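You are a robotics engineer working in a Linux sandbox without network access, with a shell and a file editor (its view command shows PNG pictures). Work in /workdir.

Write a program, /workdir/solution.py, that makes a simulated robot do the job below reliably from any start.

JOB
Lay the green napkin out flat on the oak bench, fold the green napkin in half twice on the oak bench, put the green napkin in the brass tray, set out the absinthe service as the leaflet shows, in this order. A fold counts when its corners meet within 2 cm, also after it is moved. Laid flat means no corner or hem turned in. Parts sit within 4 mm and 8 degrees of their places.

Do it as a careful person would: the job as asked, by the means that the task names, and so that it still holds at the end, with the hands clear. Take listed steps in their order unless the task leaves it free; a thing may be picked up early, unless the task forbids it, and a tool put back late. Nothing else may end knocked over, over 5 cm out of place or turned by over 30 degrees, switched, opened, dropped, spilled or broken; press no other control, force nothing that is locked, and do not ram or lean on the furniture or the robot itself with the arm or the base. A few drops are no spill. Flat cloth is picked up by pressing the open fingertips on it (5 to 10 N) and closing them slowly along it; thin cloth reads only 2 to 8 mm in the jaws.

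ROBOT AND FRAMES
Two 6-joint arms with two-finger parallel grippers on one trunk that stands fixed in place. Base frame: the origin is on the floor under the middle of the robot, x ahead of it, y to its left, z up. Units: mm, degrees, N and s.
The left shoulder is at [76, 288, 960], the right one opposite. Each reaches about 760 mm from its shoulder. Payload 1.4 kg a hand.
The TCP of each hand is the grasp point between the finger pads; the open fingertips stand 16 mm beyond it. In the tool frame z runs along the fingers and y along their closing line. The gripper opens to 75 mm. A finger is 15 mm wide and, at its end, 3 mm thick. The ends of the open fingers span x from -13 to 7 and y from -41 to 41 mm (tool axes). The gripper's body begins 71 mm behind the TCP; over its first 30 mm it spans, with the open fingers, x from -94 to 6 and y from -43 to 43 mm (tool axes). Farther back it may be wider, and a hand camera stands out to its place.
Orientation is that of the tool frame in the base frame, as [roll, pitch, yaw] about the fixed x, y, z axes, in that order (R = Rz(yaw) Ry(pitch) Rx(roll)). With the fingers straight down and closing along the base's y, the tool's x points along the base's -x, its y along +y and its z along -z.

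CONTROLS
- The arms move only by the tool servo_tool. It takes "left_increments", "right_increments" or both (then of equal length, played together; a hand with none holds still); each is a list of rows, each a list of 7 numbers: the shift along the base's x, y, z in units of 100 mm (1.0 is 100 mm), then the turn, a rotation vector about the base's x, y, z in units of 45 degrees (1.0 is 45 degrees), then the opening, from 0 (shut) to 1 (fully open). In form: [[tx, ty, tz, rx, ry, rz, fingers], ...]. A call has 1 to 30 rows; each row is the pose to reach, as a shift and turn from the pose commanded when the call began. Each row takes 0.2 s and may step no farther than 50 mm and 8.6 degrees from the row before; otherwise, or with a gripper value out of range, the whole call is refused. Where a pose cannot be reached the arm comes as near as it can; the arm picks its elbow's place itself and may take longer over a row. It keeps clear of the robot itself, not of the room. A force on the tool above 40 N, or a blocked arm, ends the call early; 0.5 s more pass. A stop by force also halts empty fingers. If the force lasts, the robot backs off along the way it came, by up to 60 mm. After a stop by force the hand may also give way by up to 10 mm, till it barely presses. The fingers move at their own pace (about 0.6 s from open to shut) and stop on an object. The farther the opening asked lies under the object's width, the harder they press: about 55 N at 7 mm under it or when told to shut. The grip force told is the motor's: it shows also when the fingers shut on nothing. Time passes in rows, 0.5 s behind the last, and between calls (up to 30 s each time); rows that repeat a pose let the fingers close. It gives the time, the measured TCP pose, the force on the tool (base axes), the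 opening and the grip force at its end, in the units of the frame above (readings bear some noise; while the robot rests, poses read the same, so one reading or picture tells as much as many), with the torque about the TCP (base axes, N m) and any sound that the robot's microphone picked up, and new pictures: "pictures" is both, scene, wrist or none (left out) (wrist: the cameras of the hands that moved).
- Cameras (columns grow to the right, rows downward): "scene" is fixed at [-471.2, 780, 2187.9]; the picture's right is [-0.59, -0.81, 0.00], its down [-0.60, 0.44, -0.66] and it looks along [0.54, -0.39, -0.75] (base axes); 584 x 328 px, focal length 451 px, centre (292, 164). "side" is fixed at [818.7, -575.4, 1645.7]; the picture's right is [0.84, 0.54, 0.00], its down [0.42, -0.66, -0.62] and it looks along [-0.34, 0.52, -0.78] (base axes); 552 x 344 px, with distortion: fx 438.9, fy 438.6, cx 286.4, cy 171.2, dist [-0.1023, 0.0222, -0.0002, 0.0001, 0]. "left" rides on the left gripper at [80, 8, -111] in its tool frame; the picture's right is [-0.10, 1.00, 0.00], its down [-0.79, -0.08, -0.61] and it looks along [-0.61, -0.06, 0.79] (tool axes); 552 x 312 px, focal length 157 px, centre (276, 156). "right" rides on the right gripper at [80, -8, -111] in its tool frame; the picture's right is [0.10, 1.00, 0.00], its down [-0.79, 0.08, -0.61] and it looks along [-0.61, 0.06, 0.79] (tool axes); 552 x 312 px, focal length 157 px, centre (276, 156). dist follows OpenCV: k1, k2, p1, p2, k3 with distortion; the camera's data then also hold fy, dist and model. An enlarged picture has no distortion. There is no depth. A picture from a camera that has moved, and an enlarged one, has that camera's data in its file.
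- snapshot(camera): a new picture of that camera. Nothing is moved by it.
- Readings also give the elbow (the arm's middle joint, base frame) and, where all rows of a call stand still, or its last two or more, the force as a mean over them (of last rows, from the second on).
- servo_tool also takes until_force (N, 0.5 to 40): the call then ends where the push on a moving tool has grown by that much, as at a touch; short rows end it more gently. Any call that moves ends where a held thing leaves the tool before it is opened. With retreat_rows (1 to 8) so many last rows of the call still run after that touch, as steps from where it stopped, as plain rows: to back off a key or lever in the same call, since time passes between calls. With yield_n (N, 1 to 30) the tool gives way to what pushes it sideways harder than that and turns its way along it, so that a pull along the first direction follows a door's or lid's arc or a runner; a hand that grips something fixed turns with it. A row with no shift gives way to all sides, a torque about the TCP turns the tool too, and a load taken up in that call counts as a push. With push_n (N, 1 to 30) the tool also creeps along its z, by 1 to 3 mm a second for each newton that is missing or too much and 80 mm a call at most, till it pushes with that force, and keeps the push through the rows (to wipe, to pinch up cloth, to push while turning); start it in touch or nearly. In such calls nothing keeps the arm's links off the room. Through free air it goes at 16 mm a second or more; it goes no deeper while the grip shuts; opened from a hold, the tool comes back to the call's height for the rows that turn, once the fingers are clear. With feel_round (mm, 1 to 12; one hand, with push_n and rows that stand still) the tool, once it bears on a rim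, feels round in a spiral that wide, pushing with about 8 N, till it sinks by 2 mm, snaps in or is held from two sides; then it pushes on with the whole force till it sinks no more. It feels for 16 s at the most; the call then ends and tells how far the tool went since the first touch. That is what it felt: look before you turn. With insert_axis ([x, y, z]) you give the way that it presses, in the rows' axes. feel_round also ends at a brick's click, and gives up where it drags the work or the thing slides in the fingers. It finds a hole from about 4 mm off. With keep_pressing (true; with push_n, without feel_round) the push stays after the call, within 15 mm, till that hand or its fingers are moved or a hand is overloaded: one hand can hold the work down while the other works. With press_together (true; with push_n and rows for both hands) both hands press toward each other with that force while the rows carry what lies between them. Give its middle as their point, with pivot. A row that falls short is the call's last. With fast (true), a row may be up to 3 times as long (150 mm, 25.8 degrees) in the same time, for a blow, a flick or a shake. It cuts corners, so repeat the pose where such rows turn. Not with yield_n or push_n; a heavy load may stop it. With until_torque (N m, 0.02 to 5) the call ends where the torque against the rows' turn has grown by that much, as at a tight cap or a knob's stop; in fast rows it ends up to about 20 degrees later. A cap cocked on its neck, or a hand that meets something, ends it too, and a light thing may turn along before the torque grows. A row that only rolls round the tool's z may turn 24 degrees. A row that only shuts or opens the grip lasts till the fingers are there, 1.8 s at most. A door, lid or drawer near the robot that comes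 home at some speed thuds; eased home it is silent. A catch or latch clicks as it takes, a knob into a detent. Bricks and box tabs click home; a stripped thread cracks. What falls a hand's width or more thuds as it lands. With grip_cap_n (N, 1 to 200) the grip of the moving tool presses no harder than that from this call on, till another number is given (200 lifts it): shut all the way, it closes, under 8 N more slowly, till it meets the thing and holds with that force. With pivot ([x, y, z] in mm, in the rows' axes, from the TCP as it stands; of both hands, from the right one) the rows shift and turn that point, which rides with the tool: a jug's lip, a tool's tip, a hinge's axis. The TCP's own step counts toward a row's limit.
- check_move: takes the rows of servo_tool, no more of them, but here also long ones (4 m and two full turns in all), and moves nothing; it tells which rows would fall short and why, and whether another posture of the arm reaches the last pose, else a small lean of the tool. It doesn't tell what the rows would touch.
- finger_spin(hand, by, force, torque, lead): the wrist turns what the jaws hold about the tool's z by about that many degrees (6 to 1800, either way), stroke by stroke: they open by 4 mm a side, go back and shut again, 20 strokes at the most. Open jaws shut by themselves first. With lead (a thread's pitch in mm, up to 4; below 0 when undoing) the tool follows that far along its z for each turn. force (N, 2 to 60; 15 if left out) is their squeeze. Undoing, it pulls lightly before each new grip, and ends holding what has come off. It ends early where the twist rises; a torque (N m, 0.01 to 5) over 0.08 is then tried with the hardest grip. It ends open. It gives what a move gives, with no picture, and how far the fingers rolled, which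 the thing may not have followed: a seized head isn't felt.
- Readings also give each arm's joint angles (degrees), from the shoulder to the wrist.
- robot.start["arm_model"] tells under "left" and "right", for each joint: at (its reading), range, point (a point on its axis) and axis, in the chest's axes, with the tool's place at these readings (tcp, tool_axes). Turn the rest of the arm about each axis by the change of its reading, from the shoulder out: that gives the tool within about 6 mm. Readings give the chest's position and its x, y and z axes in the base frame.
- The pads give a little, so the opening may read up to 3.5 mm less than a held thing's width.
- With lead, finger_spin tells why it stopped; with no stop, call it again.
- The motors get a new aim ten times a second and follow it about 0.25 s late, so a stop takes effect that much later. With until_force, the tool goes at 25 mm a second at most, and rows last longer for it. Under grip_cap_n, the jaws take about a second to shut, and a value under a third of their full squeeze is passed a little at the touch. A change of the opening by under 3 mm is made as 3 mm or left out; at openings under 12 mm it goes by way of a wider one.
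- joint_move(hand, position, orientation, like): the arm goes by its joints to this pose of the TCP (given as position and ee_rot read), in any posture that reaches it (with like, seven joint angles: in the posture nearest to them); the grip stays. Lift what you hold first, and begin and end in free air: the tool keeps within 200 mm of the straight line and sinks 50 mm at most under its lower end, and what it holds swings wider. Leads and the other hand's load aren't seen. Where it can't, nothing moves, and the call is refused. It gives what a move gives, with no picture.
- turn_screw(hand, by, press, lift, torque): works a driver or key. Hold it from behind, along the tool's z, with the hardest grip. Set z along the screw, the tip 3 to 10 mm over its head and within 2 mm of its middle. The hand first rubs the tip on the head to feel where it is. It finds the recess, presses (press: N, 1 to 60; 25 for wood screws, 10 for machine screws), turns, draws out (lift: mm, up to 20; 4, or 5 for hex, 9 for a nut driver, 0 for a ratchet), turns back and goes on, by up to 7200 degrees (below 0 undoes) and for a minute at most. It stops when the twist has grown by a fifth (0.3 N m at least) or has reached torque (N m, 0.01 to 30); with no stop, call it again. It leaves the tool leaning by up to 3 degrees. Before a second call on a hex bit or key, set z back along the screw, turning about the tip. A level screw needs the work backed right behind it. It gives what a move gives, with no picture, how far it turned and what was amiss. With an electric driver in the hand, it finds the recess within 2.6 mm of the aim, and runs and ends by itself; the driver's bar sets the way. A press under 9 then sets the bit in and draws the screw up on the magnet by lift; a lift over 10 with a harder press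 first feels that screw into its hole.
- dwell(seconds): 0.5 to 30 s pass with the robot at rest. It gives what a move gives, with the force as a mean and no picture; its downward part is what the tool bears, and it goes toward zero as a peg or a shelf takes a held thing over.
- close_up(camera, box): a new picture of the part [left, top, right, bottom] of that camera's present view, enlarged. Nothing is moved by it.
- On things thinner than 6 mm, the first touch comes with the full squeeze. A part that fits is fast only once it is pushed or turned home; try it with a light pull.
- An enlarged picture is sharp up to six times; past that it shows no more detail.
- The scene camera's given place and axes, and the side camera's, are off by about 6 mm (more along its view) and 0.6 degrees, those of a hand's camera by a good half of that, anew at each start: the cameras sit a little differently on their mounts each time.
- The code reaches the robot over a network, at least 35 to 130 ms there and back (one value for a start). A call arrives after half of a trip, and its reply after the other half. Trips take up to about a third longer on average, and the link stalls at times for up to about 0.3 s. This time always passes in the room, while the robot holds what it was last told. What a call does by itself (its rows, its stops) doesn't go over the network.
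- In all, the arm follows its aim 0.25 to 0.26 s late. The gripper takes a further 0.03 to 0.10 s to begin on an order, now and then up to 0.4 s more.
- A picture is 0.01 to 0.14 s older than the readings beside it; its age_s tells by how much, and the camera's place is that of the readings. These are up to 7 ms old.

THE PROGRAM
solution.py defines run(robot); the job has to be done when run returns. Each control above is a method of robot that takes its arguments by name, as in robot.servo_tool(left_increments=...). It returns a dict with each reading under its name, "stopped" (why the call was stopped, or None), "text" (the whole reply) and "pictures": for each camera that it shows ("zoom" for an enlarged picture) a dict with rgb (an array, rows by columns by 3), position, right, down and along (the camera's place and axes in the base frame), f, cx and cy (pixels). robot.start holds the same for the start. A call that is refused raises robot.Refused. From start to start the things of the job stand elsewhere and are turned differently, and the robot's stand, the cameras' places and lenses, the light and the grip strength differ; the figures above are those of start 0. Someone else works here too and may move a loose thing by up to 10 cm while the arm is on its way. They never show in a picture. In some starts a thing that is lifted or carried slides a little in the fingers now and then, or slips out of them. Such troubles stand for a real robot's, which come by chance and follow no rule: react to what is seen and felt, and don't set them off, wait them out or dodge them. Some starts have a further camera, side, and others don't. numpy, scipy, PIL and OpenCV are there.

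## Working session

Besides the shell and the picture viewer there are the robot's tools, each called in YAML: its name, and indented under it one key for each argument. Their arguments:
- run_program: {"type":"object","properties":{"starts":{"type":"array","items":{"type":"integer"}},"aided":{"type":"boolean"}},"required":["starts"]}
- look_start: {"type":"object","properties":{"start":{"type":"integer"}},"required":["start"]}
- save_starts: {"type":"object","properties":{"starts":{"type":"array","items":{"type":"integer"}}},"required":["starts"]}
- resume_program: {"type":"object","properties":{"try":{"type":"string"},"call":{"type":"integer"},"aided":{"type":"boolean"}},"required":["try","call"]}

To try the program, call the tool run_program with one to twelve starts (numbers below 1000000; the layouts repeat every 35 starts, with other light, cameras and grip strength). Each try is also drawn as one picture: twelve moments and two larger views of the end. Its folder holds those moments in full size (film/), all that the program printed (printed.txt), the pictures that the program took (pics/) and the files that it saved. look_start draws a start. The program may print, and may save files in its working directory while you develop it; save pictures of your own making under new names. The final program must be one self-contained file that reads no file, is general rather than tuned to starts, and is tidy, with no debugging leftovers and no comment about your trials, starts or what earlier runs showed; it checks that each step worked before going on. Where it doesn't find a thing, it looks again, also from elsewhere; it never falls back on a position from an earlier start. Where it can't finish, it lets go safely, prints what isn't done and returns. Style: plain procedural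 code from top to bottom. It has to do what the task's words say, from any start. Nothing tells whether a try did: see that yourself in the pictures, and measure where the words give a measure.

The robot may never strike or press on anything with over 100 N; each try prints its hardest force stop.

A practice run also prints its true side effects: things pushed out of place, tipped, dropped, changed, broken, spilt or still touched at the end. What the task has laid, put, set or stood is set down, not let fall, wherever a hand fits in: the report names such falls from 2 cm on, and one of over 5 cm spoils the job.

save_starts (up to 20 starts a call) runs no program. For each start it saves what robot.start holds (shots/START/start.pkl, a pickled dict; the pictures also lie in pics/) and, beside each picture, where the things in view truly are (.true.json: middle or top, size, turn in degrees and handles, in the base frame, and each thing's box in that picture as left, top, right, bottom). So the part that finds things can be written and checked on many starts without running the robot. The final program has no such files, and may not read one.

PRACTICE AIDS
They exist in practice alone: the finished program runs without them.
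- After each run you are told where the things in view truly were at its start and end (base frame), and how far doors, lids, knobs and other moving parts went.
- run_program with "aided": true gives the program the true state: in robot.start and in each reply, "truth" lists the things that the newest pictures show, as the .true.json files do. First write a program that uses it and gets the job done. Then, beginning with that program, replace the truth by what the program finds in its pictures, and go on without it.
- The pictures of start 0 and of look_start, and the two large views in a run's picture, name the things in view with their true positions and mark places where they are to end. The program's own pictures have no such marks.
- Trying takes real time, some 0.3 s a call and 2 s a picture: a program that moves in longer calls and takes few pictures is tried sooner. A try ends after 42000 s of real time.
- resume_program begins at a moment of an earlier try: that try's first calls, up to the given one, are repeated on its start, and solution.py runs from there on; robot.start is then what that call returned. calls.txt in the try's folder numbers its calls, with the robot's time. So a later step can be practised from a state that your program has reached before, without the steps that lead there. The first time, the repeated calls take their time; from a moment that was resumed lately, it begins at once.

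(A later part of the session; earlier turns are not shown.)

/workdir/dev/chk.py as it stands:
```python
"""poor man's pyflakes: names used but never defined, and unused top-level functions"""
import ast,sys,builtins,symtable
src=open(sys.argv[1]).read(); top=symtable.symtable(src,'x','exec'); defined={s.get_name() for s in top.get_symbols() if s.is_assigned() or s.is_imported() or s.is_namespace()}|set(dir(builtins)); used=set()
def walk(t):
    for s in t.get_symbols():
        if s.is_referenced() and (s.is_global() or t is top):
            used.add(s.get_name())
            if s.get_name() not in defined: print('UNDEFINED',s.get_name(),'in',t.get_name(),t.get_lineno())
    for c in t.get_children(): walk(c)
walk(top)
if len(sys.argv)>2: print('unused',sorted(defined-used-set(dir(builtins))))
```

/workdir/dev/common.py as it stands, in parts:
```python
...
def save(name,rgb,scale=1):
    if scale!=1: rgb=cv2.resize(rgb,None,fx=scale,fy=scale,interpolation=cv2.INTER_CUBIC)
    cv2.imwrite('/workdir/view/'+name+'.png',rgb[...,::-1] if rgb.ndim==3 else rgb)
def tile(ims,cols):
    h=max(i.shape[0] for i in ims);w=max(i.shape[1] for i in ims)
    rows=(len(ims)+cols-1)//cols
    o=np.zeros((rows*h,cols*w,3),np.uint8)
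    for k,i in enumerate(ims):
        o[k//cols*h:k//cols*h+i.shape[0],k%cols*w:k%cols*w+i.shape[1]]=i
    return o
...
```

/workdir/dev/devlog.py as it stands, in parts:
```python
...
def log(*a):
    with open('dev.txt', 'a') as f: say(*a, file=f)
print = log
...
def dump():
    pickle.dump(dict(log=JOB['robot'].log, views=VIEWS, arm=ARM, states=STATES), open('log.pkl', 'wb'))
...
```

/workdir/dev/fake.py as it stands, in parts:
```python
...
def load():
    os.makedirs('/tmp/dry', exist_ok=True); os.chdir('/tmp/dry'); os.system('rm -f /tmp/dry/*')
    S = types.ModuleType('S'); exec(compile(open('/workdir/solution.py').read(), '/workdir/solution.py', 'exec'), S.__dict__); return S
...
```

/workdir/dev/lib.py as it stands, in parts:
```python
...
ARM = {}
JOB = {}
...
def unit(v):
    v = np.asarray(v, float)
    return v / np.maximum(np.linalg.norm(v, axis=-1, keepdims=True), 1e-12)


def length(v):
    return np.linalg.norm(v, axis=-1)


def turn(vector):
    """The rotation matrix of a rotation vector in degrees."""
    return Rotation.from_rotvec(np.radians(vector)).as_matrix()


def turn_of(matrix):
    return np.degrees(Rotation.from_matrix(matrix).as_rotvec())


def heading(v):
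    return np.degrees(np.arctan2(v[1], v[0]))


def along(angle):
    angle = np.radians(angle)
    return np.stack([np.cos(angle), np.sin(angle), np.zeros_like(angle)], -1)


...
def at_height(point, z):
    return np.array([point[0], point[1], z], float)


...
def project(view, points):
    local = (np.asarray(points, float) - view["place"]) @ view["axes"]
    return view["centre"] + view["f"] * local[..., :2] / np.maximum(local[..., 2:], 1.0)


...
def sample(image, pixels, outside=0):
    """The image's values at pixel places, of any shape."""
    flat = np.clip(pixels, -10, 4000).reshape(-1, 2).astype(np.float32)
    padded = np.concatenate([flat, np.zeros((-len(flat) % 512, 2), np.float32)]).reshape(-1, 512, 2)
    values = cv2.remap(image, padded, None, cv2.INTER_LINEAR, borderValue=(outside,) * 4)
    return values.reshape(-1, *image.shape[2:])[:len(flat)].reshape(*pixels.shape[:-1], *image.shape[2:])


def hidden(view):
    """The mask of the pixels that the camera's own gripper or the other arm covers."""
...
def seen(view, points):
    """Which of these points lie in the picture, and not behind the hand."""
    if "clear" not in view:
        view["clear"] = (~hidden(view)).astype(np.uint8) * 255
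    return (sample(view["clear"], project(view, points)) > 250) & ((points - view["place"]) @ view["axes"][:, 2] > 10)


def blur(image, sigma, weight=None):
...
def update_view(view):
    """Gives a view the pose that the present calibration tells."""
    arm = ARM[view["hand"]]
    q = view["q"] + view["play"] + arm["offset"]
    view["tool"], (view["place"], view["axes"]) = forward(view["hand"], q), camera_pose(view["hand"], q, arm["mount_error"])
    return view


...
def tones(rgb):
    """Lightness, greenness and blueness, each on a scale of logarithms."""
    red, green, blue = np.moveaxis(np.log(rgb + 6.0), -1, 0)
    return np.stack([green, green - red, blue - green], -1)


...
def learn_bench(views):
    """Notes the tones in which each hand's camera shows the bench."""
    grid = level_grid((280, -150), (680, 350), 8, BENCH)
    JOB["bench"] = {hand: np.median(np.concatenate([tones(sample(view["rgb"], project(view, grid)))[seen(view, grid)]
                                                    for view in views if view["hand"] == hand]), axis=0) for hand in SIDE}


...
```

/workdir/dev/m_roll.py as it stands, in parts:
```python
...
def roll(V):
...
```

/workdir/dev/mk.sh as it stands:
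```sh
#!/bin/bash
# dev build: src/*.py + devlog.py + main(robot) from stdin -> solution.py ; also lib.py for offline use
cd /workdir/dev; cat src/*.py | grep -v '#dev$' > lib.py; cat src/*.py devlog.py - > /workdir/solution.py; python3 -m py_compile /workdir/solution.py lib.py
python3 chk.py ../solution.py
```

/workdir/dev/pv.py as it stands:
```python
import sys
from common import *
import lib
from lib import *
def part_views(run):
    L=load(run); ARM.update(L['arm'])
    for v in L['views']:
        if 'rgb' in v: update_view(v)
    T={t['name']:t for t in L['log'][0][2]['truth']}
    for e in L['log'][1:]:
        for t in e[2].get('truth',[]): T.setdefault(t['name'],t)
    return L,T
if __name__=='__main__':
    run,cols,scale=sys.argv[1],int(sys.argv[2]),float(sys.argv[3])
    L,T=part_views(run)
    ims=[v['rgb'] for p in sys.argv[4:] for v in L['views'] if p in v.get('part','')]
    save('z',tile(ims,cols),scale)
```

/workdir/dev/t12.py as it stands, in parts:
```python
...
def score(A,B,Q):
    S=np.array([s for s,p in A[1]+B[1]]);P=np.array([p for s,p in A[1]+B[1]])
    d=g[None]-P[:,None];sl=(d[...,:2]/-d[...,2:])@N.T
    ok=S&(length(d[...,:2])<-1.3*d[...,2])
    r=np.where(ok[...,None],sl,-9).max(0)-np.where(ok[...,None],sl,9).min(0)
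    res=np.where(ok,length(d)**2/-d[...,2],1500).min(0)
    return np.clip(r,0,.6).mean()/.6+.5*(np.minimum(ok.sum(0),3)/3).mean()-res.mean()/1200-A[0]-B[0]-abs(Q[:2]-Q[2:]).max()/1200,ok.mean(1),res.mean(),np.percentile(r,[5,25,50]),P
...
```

View /workdir/view/z.png

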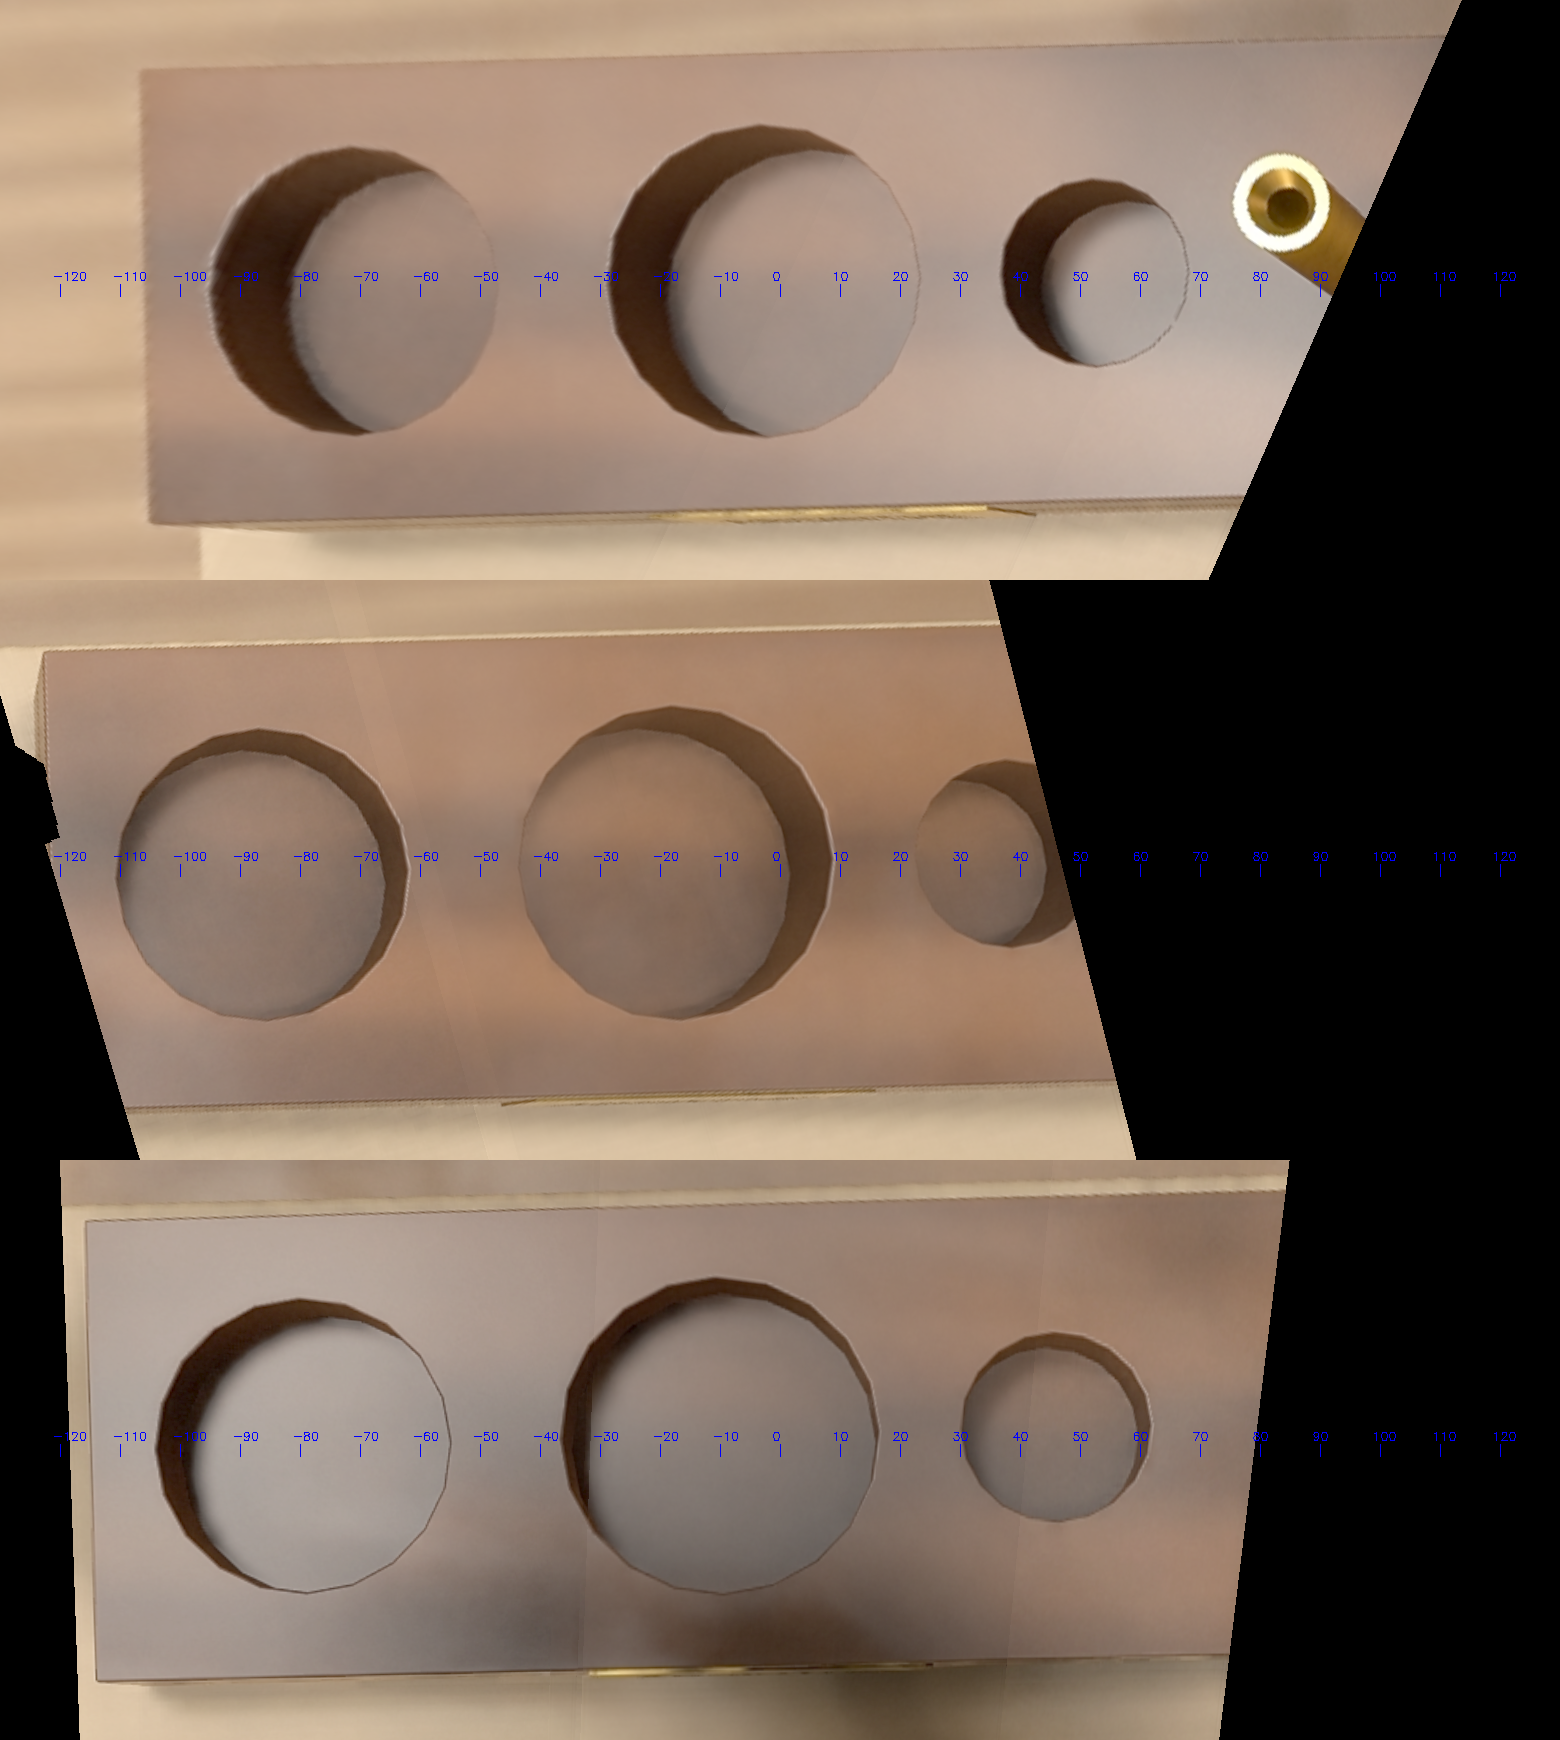

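```bash
cd /workdir/dev; cat > src/40_see_parts.py <<'E'


# ---------------------------------------------------------------- seeing the parts

# A part's pose is the middle of its foot and its axes. A round part has a profile of radii and heights, a square one a box.
# Rings are round edges: radius, height and place along the part's x.
PARTS = {
    "plank": dict(box=(230, 80, 18), rings=[(25.2, 18, -78), (27.3, 18, -6), (16.3, 18, 52), (7.5, 45, 94), (5, 45, 94)]),
    "glass": dict(profile=[(22, 0), (24, 2), (24, 10), (28.5, 90)], rings=[(28.5, 90, 0), (26, 90, 0), (24, 2, 0)]),
    "carafe": dict(profile=[(24, 0), (26, 2), (26, 58), (24, 70), (20, 80), (13, 92), (13, 112)], rings=[(13, 112, 0), (10, 112, 0), (26, 2, 0)]),
    "miniature": dict(profile=[(14, 0), (15, 2), (15, 52), (9, 64), (9, 80)], rings=[(9, 80, 0), (9, 64, 0), (15, 44, 0), (15, 16, 0), (15, 2, 0)]),
    "bowl": dict(profile=[(19, 0), (27.5, 8), (27.5, 24)], rings=[(27.5, 24, 0), (25, 24, 0), (27.5, 8, 0)]),
    "cube": dict(box=(16, 16, 16), rings=[]),
    "stopper": dict(profile=[(7.5, 0), (9.2, 2), (9.2, 12), (14, 12.1), (14, 27), (10, 31)], rings=[(10, 31, 0), (14, 27, 0), (14, 12.1, 0), (9.2, 2, 0)]),
    "stirrer": dict(profile=[(1.5, 0), (2.5, 2), (2.5, 101), (4.5, 101.1), (6.5, 104), (6.5, 116), (4.5, 119)],
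                    rings=[(4.5, 119, 0), (6.5, 116, 0), (6.5, 104, 0)]),
}
SQUASH = 0.06


def extent(name):
    """A part's greatest radius and its height."""
    part = PARTS[name]
    return np.max(part["profile"], axis=0) if "profile" in part else np.array([length(part["box"][:2]) / 2, part["box"][2]])


def depth_in(part, points):
    """How deep these points, in the part's axes, lie in it; outside, how far they are from it, below 0."""
    if "box" in part:
        beyond = abs(points - part["box"][2] / 2 * Z) - np.array(part["box"]) / 2
        return -length(np.maximum(beyond, 0)) - np.minimum(beyond.max(-1), 0)
    radii, heights = np.transpose(part["profile"])
    beyond = np.stack([length(points[..., :2]) - np.interp(points[..., 2], heights, radii), abs(points[..., 2] - heights[-1] / 2) - heights[-1] / 2], -1)
    return -length(np.maximum(beyond, 0)) - np.minimum(beyond.max(-1), 0)


def contour(part, eye):
    """Points on the edges that a part shows to an eye, and the edges' directions, all in the part's axes."""
    edges = []
    for radius, height, place in part["rings"]:
        angles = np.linspace(0, 360, int(16 + radius), endpoint=False)
        edges.append(np.c_[radius * along(angles) + (place, 0, height), along(angles + 90)])
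    for low, high in zip(part.get("profile", []), part.get("profile", [])[1:]):
        count, slope = int((high[1] - low[1]) / 4), (high[0] - low[0]) / (high[1] - low[1])
        radii, heights = np.linspace(low, high, count + 2)[1:-1].T
        cosines = (radii + slope * (eye[2] - heights)) / max(length(eye[:2]), 1)
        for side in (-1, 1):
            out = along(heading(eye) + side * np.degrees(np.arccos(np.clip(cosines, -1, 1))))
            edges.append(np.c_[radii[:, None] * out + np.outer(heights, Z), unit(slope * out + Z)][abs(cosines) < 1])
    for k, side in enumerate(part.get("box", [])):
        shares = np.linspace(-0.4, 0.4, 5 + side // 12)
        edges += [[np.r_[(np.roll([share, a, b], k) + Z / 2) * part["box"], STILL[k]] for share in shares] for a in (-0.5, 0.5) for b in (-0.5, 0.5)]
    points, ways = np.hsplit(np.concatenate(edges), 2)
    shown = depth_in(part, points + unit(eye - points) * np.array([1.5, 4, 8, 13, 20, 30, 45])[:, None, None]).max(0) < 0.3
    return points[shown], ways[shown]


def edge_field(view, sigma):
    """How strongly each pixel of a view lies within some pixels of an edge, as a vector at twice the edge's angle."""
    fields = view.setdefault("fields", {})
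    if not fields:
        light = blur(np.log(view["rgb"] + 20.0), 1.0)
        across, down = (cv2.Scharr(light, -1, *order, scale=1 / 32) for order in ((1, 0), (0, 1)))
        field = np.stack([(down ** 2 - across ** 2).sum(2), -2 * (across * down).sum(2)], -1)
        strength = np.sqrt(length(field))[..., None] + 1e-6
        fields[0] = field / strength / (strength + SQUASH) * ~hidden(view)[..., None]
    step = max(0, round(2 * np.log2(2 * sigma)))
    if step not in fields:
        sigma = 2 ** (step / 2) / 2
        fields[step] = blur(fields[0], sigma) * np.float32(np.hypot(1, sigma / 1.6))
    return fields[step]


def changed(name, pose, changes):
    """The part's poses after these shifts and turns about its middle."""
    middle, axes = extent(name)[1] / 2 * Z, turn(changes[..., 3:]) @ pose[1]
    return pose[0] + pose[1] @ middle + changes[..., :3] - axes @ middle, axes


def edge_scores(name, pose, changes, views, within):
    """How well the views show the part's edges within so many mm, for each of these changes to its pose."""
    feet, axes = changed(name, pose, changes)
    total, count = np.zeros(len(changes)), 8
    for view in views:
        points, ways = contour(PARTS[name], (view["place"] - pose[0]) @ pose[1])
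        places = pose[0] + points @ pose[1].T
        shown = seen(view, places)
        if shown.any():
            across, down = unit(project(view, places + 0.1 * ways @ pose[1].T) - project(view, places))[shown].T
            field = edge_field(view, within * view["f"] / ((places[shown].mean(0) - view["place"]) @ view["axes"][:, 2]))
            found = sample(field, project(view, feet[:, None] + points[shown] @ axes.transpose(0, 2, 1)))
            total += np.minimum((found * np.c_[across ** 2 - down ** 2, 2 * across * down]).sum(2), 1).sum(1)
            count += shown.sum()
    return total / count


def fit_part(name, pose, views, freedoms, reach=4.0, finest=0.4):
    """The pose near this one at which the views show the part best, and its score.

    A freedom is a shift and a turn that move the part's edges by about a millimetre.
    """
    steps = np.stack(np.meshgrid(*[[0, -1, 1]] * len(freedoms), indexing="ij"), -1).reshape(-1, len(freedoms)) @ np.array(freedoms, float)
    for size in reach * 0.5 ** np.arange(np.log2(reach / finest * 4)):
        for _ in range(3):
            scores = edge_scores(name, pose, size * steps, views, max(size / 2, finest))
            pose = changed(name, pose, size * steps[scores.argmax()])
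            if scores.argmax() == 0:
                break
    return pose, scores.max()
E
./mk.sh < m_tmp.py; cat > t30.py <<'E'
from pv import *
import time
NAMES={'plank':'walnut serving plank','glass':'reservoir glass','carafe':'small carafe','miniature':'absinthe miniature','bowl':'dripper bowl','cube':'absinthe sugar cube','stopper':'carafe stopper','stirrer':'stirrer'}
def true_pose(n,T):
    t=T[NAMES[n]]; return at_height(t['centre'],t['foot_top_z'][0]),turn(t['yaw']*Z)
def free(n,tilt=False):
    f=list(np.eye(6)[:3])
    if 'box' in PARTS[n]: f.append(np.eye(6)[5]*57/extent(n)[0])
    if n=='stirrer' or tilt: f+=list(np.eye(6)[3:5]*57/max(extent(n)*[1,.5]))
    return f
def draw(v,n,pose,im=None,col=(0,0,255)):
    im=(255*(v['rgb']/255.)**.7).astype(np.uint8) if im is None else im
    p,w=contour(PARTS[n],(v['place']-pose[0])@pose[1])
    for q in project(v,pose[0]+p@pose[1].T): cv2.circle(im,tuple(np.clip(q*16,-9999,99999).round().astype(int)),12,col,-1,cv2.LINE_AA,4)
    return im
if __name__=='__main__':
    L=load('089_start280'); ARM.update(L['arm'])
    T={t['name']:t for t in pickle.load(open('/workdir/runs/088_start280/log.pkl','rb'))['log'][0][2]['truth']}
    ims=[]; DATA=[]
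    for n in PARTS:
        vs=[update_view(v) for v in L['views'] if v['part'].endswith(n)]
        if not vs: continue
        t0=time.time(); pose,s=fit_part(n,true_pose(n,T),vs,free(n)); print(n,pose[0],true_pose(n,T)[0],turn_of(pose[1]),s,time.time()-t0)
        for v in vs: seen(v,pose[0][None])
        DATA.append((n,pose,vs)); ims+=[draw(v,n,pose) for v in vs[:1]]
    for r in '140 141 142 153 154 159 163'.split():
        L,T=part_views('084_start'+r); out=[]
        for n in PARTS:
            vs=[v for v in L['views'] if v.get('part','').endswith(n)]
            pose,s=fit_part(n,true_pose(n,T),vs,free(n),6); out.append(f"{n[:4]} {(pose[0]-true_pose(n,T)[0]).round().astype(int)} {s:.2f}")
            DATA.append((n,pose,vs))
            if r=='140': ims+=[draw(v,n,pose) for v in vs[:1]]
        print(r,*out)
    for n,p,vs in DATA:
        for v in vs: v.pop('fields',0)
    pickle.dump(DATA,open('parts.pkl','wb'))
    save('z',tile(ims,3))
E
rm -f ../view/z.png; python t30.py
```

```text
UNDEFINED h in top 1847
UNDEFINED lift in unpinch 1855
plank [ 519.625 -254.     744.5  ] [ 515. -259.  744.] [  0.           0.         -89.59557433] 0.6328582393206262 0.9028847217559814
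glass [ 247.5 -170.   746.5] [ 247. -173.  744.] [  0.   0. 176.] 0.39094773389333615 0.1051945686340332
carafe [ 414.375 -192.375  746.125] [ 411. -188.  744.] [  0.   0. -63.] 0.4338830455477316 0.15543031692504883
miniature [ 392.625 -272.625  748.   ] [ 394. -285.  744.] [  -0.   -0. -148.] 0.29875215099860214 0.14959287643432617
bowl [ 283.125 -242.375  747.875] [ 282. -248.  744.] [  -0.   -0. -173.] 0.3591079256862245 0.13594770431518555
stopper [ 296.5   -388.625  747.625] [ 294. -391.  744.] [ 0.  0. 71.] 0.3629665729658184 0.12133169174194336
stirrer [ 373.84901885 -381.15648968  749.68560278] [ 369. -371.  744.] [ -6.05392597  -8.63088042 -90.87517037] 0.5277760977073432 0.17804956436157227
140 plan [ 5  5 -1] 0.58 glas [3 0 2] 0.46 cara [3 3 1] 0.47 mini [5 3 1] 0.44 bowl [2 2 1] 0.58 cube [2 1 1] 0.43 stop [6 0 0] 0.47 stir [18 12  2] 0.43
141 plan [ 6  1 -4] 0.58 glas [ 6  0 -1] 0.41 cara [ 6  1 -1] 0.53 mini [ 6 -1  0] 0.44 bowl [ 6  2 -2] 0.60 cube [ 6  1 -3] 0.46 stop [ 6  0 -2] 0.59 stir [16  7 -1] 0.43
142 plan [-2  0 -2] 0.57 glas [-3  1 -1] 0.40 cara [-2  0  0] 0.50 mini [-2 -1  1] 0.47 bowl [-2  1  0] 0.63 cube [-4  0  0] 0.47 stop [-3  0  1] 0.60 stir [-3  2  0] 0.51
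153 plan [ 2  3 -5] 0.54 glas [ 2  2 -2] 0.38 cara [2 0 0] 0.47 mini [ 0  2 -2] 0.40 bowl [-2  2 -2] 0.62 cube [5 5 4] 0.49 stop [ 2  0 -3] 0.47 stir [11  5 -1] 0.38
154 plan [ 5  6 -6] 0.47 glas [ 4  4 -3] 0.43 cara [ 6  3 -3] 0.49 mini [ 8  3 -4] 0.42 bowl [2 1 0] 0.54 cube [ 4  1 -2] 0.45 stop [ 9  6 -8] 0.58 stir [16 11 -2] 0.35
159 plan [-7 -3 -4] 0.51 glas [-9 -3  0] 0.53 cara [-8 -3  0] 0.48 mini [-9 -2  0] 0.45 bowl [-9 -2 -1] 0.60 cube [-9 -3 -2] 0.54 stop [-8 -1 -1] 0.55 stir [-18  -5  -1] 0.42
163 plan [ 0 -4 -5] 0.58 glas [-1 -5 -1] 0.45 cara [-2 -4 -1] 0.50 mini [-2 -4  0] 0.45 bowl [-4 -5  1] 0.53 cube [-3 -4 -2] 0.45 stop [-3 -5 -1] 0.49 stir [7 3 0] 0.38
```

View /workdir/view/z.png

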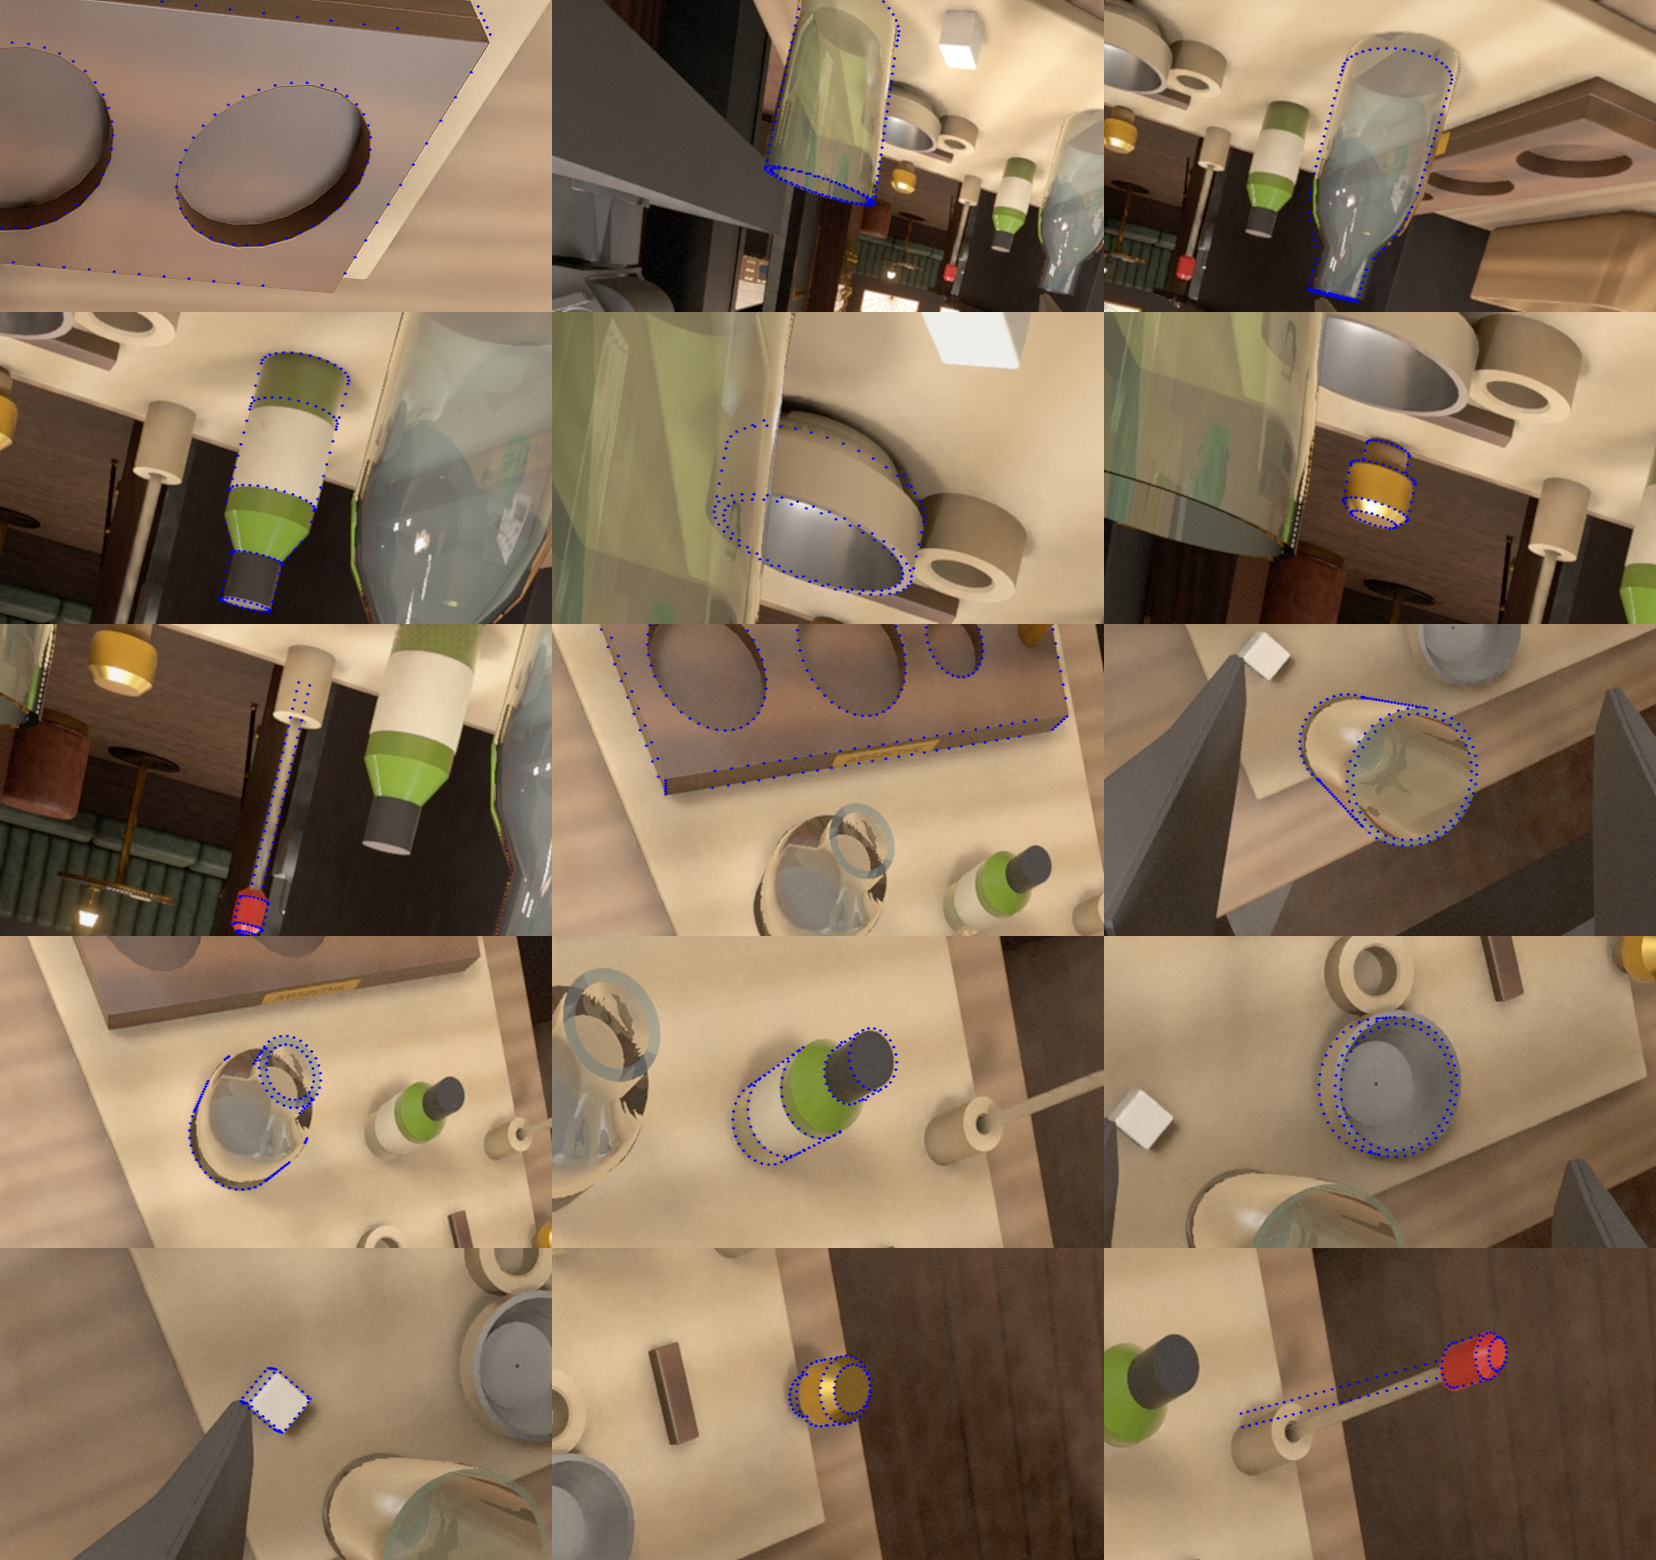

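```bash
cd /workdir/dev; python - <<'E'
s=open('src/40_see_parts.py').read()
s=s.replace('''    """The part's poses after these shifts and turns about its middle."""
    middle, axes = extent(name)[1] / 2 * Z, turn(changes[..., 3:]) @ pose[1]''','''    """The part's poses after these shifts and turns about its hold."""
    middle, axes = PARTS[name]["hold"] * Z, turn(changes[..., 3:]) @ pose[1]''')
for n,h in dict(plank=18,glass=70,carafe=102,miniature=72,bowl=17,cube=10,stopper=20,stirrer=110).items(): s=s.replace(f'"{n}": dict(',f'"{n}": dict(hold={h}, ')
i=s.index('    steps = np.stack(np.meshgrid')
s=s[:i]+'''    freedoms = np.array(freedoms, float)
    steps = np.stack(np.meshgrid(*[[0, -1, 1]] * len(freedoms), indexing="ij"), -1).reshape(-1, len(freedoms)) @ freedoms
    leaps = np.concatenate([np.outer(np.linspace(-2.5 * reach, 2.5 * reach, 24), freedom) for freedom in freedoms])
    for size in reach * 0.5 ** np.arange(np.log2(reach / finest * 4)):
        changes = np.r_[size * steps, leaps]
        for _ in range(3):
            scores = edge_scores(name, pose, changes, views, max(size / 2, finest))
            pose = changed(name, pose, changes[scores.argmax()])
            if scores.argmax() == 0:
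                break
    return pose, scores.max()
'''
open('src/40_see_parts.py','w').write(s)
E
./mk.sh < m_tmp.py >/dev/null; cat > t31.py <<'E'
from t30 import *
DATA=pickle.load(open('parts.pkl','rb'))
for n in sys.argv[1:]:
    P=PARTS[n]; D=[[p,vs] for m,p,vs in DATA if m==n]
    for k in P:
        if k!='hold': P[k]=np.array(P[k],float) if k!='box' else list(P[k])
    for it in range(3):
        single=[]
        for d in D:
            d[0],s=fit_part(n,d[0],d[1],free(n),2)
            for v in d[1]:
                p,s=fit_part(n,d[0],[v],[np.r_[v['axes'][:,i],0,0,0] for i in (0,1)],0.8,0.25)
                if s>0.25: single.append((p,v))
        def total(Q=None):
            old=PARTS[n]
            if Q: PARTS[n]=Q
            t=np.mean([edge_scores(n,p,np.zeros((1,6)),[v],0.25)[0] for p,v in single]); PARTS[n]=old; return t
        print(n,len(single),round(total(),3),np.mean([d[0][0][2] for d in D]).round(1))
        def tune(arr,ix,deltas):
            x=arr[ix]; sc=[]
            for dl in deltas: arr[ix]=x+dl; sc.append(total())
            arr[ix]=x+deltas[int(np.argmax(sc))]
        for i,r in enumerate(P['rings']):
            tune(P['rings'],(i,0),[0,-.8,-.4,-.2,.2,.4,.8])
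            if 'box' in P or r[1]<extent(n)[1]: tune(P['rings'],(i,1),[0,-2,-1,-.4,.4,1,2])
            if 'box' in P: tune(P['rings'],(i,2),[0,-2,-1,-.5,-.2,.2,.5,1,2])
        for i in range(len(P.get('profile',[]))): tune(P['profile'],(i,0),[0,-.6,-.3,.3,.6])
    print({k:np.round(v,1).tolist() for k,v in P.items()})
E
(python t31.py plank glass carafe > /tmp/a.txt & python t31.py miniature bowl stopper stirrer > /tmp/b.txt; wait); cat /tmp/a.txt /tmp/b.txt
```

```text
plank 40 0.604 740.6
plank 40 0.624 740.4
plank 40 0.637 740.5
{'hold': 18, 'box': [230, 80, 18], 'rings': [[25.4, 18.0, -78.2], [27.3, 18.0, -6.0], [16.3, 18.0, 52.0], [6.1, 46.6, 97.2], [5.4, 46.4, 98.0]]}
glass 31 0.454 743.6
glass 31 0.459 743.6
glass 31 0.461 743.6
{'hold': 70, 'profile': [[22.0, 0.0], [23.4, 2.0], [24.3, 10.0], [28.5, 90.0]], 'rings': [[28.5, 90.0, 0.0], [26.0, 90.0, 0.0], [24.0, 0.2, 0.0]]}
carafe 31 0.498 743.7
carafe 31 0.506 743.7
carafe 31 0.507 743.8
{'hold': 102, 'profile': [[24.0, 0.0], [26.0, 2.0], [26.0, 58.0], [24.0, 70.0], [19.1, 80.0], [13.0, 92.0], [12.7, 112.0]], 'rings': [[12.8, 112.0, 0.0], [10.0, 112.0, 0.0], [26.2, 2.0, 0.0]]}
miniature 29 0.482 743.9
miniature 28 0.584 743.9
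miniature 29 0.595 743.9
{'hold': 72, 'profile': [[14.0, 0.0], [15.3, 2.0], [14.7, 52.0], [8.4, 64.0], [8.4, 80.0]], 'rings': [[8.4, 80.0, 0.0], [8.4, 64.0, 0.0], [15.2, 44.0, 0.0], [13.6, 17.4, 0.0], [13.2, 0.0, 0.0]]}
bowl 31 0.523 744.3
bowl 31 0.533 744.1
bowl 31 0.544 744.0
{'hold': 17, 'profile': [[17.8, 0.0], [28.1, 8.0], [27.5, 24.0]], 'rings': [[27.9, 24.0, 0.0], [25.6, 24.0, 0.0], [27.1, 7.6, 0.0]]}
stopper 26 0.571 742.7
stopper 25 0.656 742.9
stopper 25 0.66 742.9
{'hold': 20, 'profile': [[7.5, 0.0], [9.5, 2.0], [9.2, 12.0], [14.0, 12.1], [13.7, 27.0], [10.0, 31.0]], 'rings': [[10.0, 31.0, 0.0], [14.0, 26.6, 0.0], [12.8, 12.5, 0.0], [7.6, 2.0, 0.0]]}
stirrer 24 0.452 743.9
stirrer 24 0.477 744.1
stirrer 24 0.479 744.2
{'hold': 110, 'profile': [[1.5, 0.0], [2.8, 2.0], [2.5, 101.0], [5.1, 101.1], [6.5, 104.0], [6.5, 116.0], [4.5, 119.0]], 'rings': [[3.9, 119.0, 0.0], [6.5, 116.0, 0.0], [6.5, 103.2, 0.0]]}
```

```bash
cd /workdir/dev; cat > t32.py <<'E'
from t30 import *
DATA=pickle.load(open('parts.pkl','rb'))
PARTS['plank']=dict(hold=16,box=(230,80,16),rings=[(25.3,16,-78),(27.3,16,-6),(16.3,16,52)])
PARTS['socket']=dict(hold=29,profile=[(7,0),(7,29)],rings=[(7,29,0),(5,29,0),(7,0,0)])
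ims=[]
for m,p,vs in DATA:
    if m!='plank': continue
    p,s=fit_part(m,(p[0]+2*Z,p[1]),vs,free(m),2)
    q,s2=fit_part('socket',(p[0]+p[1]@[96,0,16],p[1]),vs,free('socket'),3)
    print(p[0].round(1),round(s,2),((q[0]-p[0])@p[1]).round(1),round(s2,2))
    for v in vs:
        u=project(v,q[0]+15*Z)
        if seen(v,q[0][None]+[0,0,29])[0] and v['f']/length(q[0]-v['place'])>1.2:
            im=draw(v,'socket',q,draw(v,m,p)); h=int(45*v['f']/length(q[0]-v['place']))
            ims.append(cv2.resize(cv2.getRectSubPix(im,(2*h,2*h),tuple(u)),(360,360),interpolation=cv2.INTER_CUBIC))
save('z',tile(ims[:8],4))
E
rm -f ../view/z.png; python t32.py
```

```text
[ 519.6 -253.9  746.5] 0.66 [97.6  0.6 14.7] 0.76
[ 519.8 -253.6  745. ] 0.6 [98.3 -0.  16.3] 0.63
[ 513.3 -248.7  741.9] 0.61 [98.6  0.2 15.7] 0.63
[ 513.5 -252.5  743.8] 0.6 [98.2 -0.3 15.1] 0.57
[ 479.4 -355.9  740.4] 0.55 [98.3  0.3 15.7] 0.54
[ 526.9 -157.1  739.5] 0.54 [101.8  -1.6  12.6] 0.47
[ 457.  -158.7  741.8] 0.62 [100.2  -1.3  13.5] 0.53
[ 512.6 -256.5  741.5] 0.59 [98.6  0.7 15.2] 0.68
```

View /workdir/view/z.png

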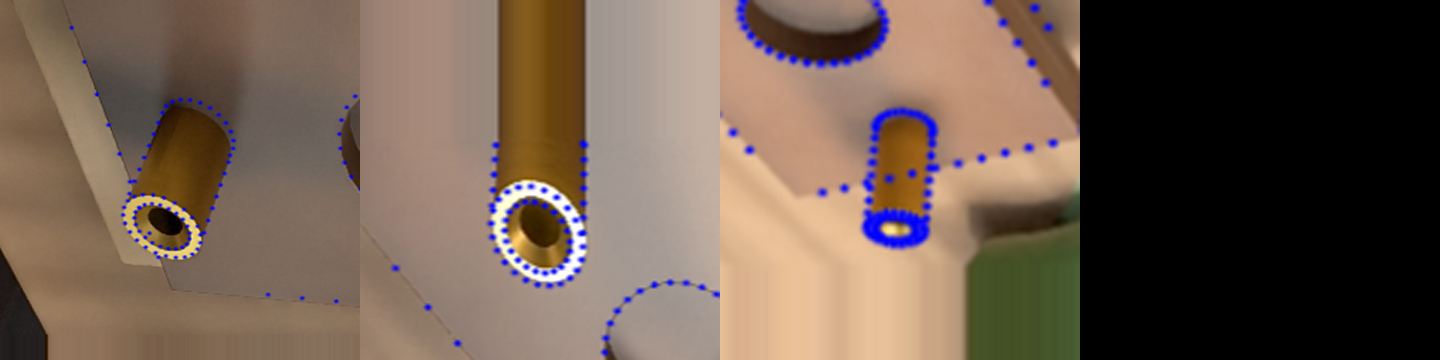

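```bash
cd /workdir/dev; python - <<'E'
s=open('src/40_see_parts.py').read()
i,j=s.index('PARTS = {'),s.index('SQUASH')
s=s[:i]+'''PARTS = {
    "plank": dict(hold=16, box=(230, 80, 16), rings=[(25.3, 16, -78), (27.3, 16, -6), (16.3, 16, 52), (7, 45, 98), (5, 45, 98)]),
    "socket": dict(hold=29, profile=[(7, 0), (7, 29)], rings=[(7, 29, 0), (5, 29, 0), (7, 0, 0)]),
    "glass": dict(hold=70, profile=[(23.5, 0), (24.3, 10), (28.5, 90)], rings=[(28.5, 90, 0), (26, 90, 0), (23.8, 0.5, 0)]),
    "carafe": dict(hold=102, profile=[(25, 0), (26, 2), (26, 58), (24, 70), (19.5, 80), (13, 92), (12.8, 112)],
                   rings=[(12.8, 112, 0), (10, 112, 0), (26, 2, 0)]),
    "miniature": dict(hold=72, profile=[(13.8, 0), (15, 2), (15, 52), (8.5, 64), (8.5, 80)],
                      rings=[(8.5, 80, 0), (8.5, 64, 0), (15.2, 44, 0), (15.2, 16, 0), (13.8, 0, 0)]),
    "bowl": dict(hold=17, profile=[(18, 0), (27.5, 7.6), (27.8, 24)], rings=[(27.8, 24, 0), (25.5, 24, 0), (27.5, 7.6, 0)]),
    "cube": dict(hold=10, box=(16, 16, 16), rings=[]),
    "stopper": dict(hold=20, profile=[(7.5, 0), (9.2, 2), (9.2, 12), (14, 12.1), (14, 27), (10, 31)],
                    rings=[(10, 31, 0), (14, 27, 0), (14, 12.1, 0), (7.5, 0, 0)]),
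    "stirrer": dict(hold=110, profile=[(2, 0), (2.7, 2), (2.7, 101), (5, 101.1), (6.5, 103), (6.5, 116), (4, 119)],
                    rings=[(4, 119, 0), (6.5, 116, 0), (6.5, 103, 0), (2, 0, 0)]),
}
'''+s[j:]
open('src/40_see_parts.py','w').write(s)
E
./mk.sh < m_tmp.py >/dev/null; cat > t33.py <<'E'
from t30 import *
pr={'plank':[(0,16,10),(20,16,10)],'glass':[(0,45,18),(0,75,18)],'carafe':[(0,35,16),(0,60,14)],'miniature':[(0,54,9),(0,74,4)],'bowl':[(0,22,16)],'cube':[(0,15,4)],'stopper':[(0,24,8)],'stirrer':[(0,111,3)],'board':[(0,0,10)]}
S={}
for r in '140 141 142 153 154 159 163 165'.split():
    L,T=part_views('084_start'+r); learn_bench(L['views'][:24])
    for n in pr:
        if n=='board': pose=(at_height(T['absinthe board']['centre'],744)+[55,0,0],STILL)
        else: pose,s=fit_part(n,true_pose(n,T),[v for v in L['views'] if v.get('part','').endswith(n)],free(n),5)
        for x,h,rad in pr[n]:
            c=pose[0]+pose[1]@[x,0,h]
            for v in L['views'][:24]:
                if not seen(v,c[None])[0] or length(c-v['place'])>520: continue
                pts=c+rad*np.array([[i,j,0] for i in np.linspace(-.8,.8,5) for j in np.linspace(-.8,.8,5)])@v['axes'].T
                S.setdefault((n,h,x),[]).append((tones(sample(v['rgb'],project(v,pts))*1.)-JOB['bench'][v['hand']]).mean(0))
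for k,a in S.items():
    q=np.percentile(a,[10,30,50,90],axis=0); print(k,len(a),'L',q[:,0].round(2),'g',q[:,1].round(2),'b',q[:,2].round(2))
E
python t33.py
```

```text
('plank', 16, 0) 69 L [-0.78 -0.6  -0.5  -0.05] g [-0.1  -0.05 -0.03  0.11] b [0.03 0.09 0.13 0.21]
('plank', 16, 20) 70 L [-0.97 -0.74 -0.61 -0.2 ] g [-0.14 -0.08 -0.05  0.06] b [-0.01  0.08  0.1   0.19]
('glass', 45, 0) 94 L [-0.26 -0.16 -0.1   0.06] g [0.1  0.12 0.13 0.17] b [-0.16 -0.12 -0.09  0.01]
('glass', 75, 0) 95 L [-0.34 -0.16 -0.1   0.03] g [0.09 0.11 0.12 0.16] b [-0.14 -0.11 -0.08 -0.01]
('carafe', 35, 0) 79 L [-0.39 -0.3  -0.25 -0.12] g [0.12 0.15 0.17 0.21] b [0.11 0.14 0.15 0.2 ]
('carafe', 60, 0) 83 L [-0.41 -0.34 -0.27 -0.12] g [0.11 0.14 0.18 0.27] b [0.1  0.12 0.16 0.21]
('miniature', 54, 0) 59 L [-1.02 -0.84 -0.71 -0.33] g [0.21 0.22 0.24 0.31] b [-0.54 -0.45 -0.32  0.03]
('miniature', 74, 0) 56 L [-1.28 -1.09 -0.83 -0.01] g [0.13 0.17 0.19 0.2 ] b [0.21 0.25 0.26 0.28]
('bowl', 22, 0) 79 L [-0.27 -0.06  0.17  0.44] g [0.16 0.19 0.21 0.24] b [0.21 0.24 0.26 0.31]
('cube', 15, 0) 56 L [0.33 0.46 0.49 0.59] g [0.18 0.22 0.23 0.25] b [0.22 0.25 0.28 0.32]
('stopper', 24, 0) 60 L [-0.64 -0.16  0.01  0.55] g [-0.1  -0.05 -0.01  0.24] b [-0.7  -0.63 -0.56  0.22]
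('stirrer', 111, 0) 54 L [-1.37 -1.2  -1.1  -0.87] g [-1.2  -1.15 -1.07 -0.91] b [0.02 0.06 0.08 0.15]
('board', 0, 0) 79 L [-0.36 -0.13 -0.01  0.22] g [0.03 0.05 0.06 0.11] b [-0.01  0.01  0.03  0.07]
```

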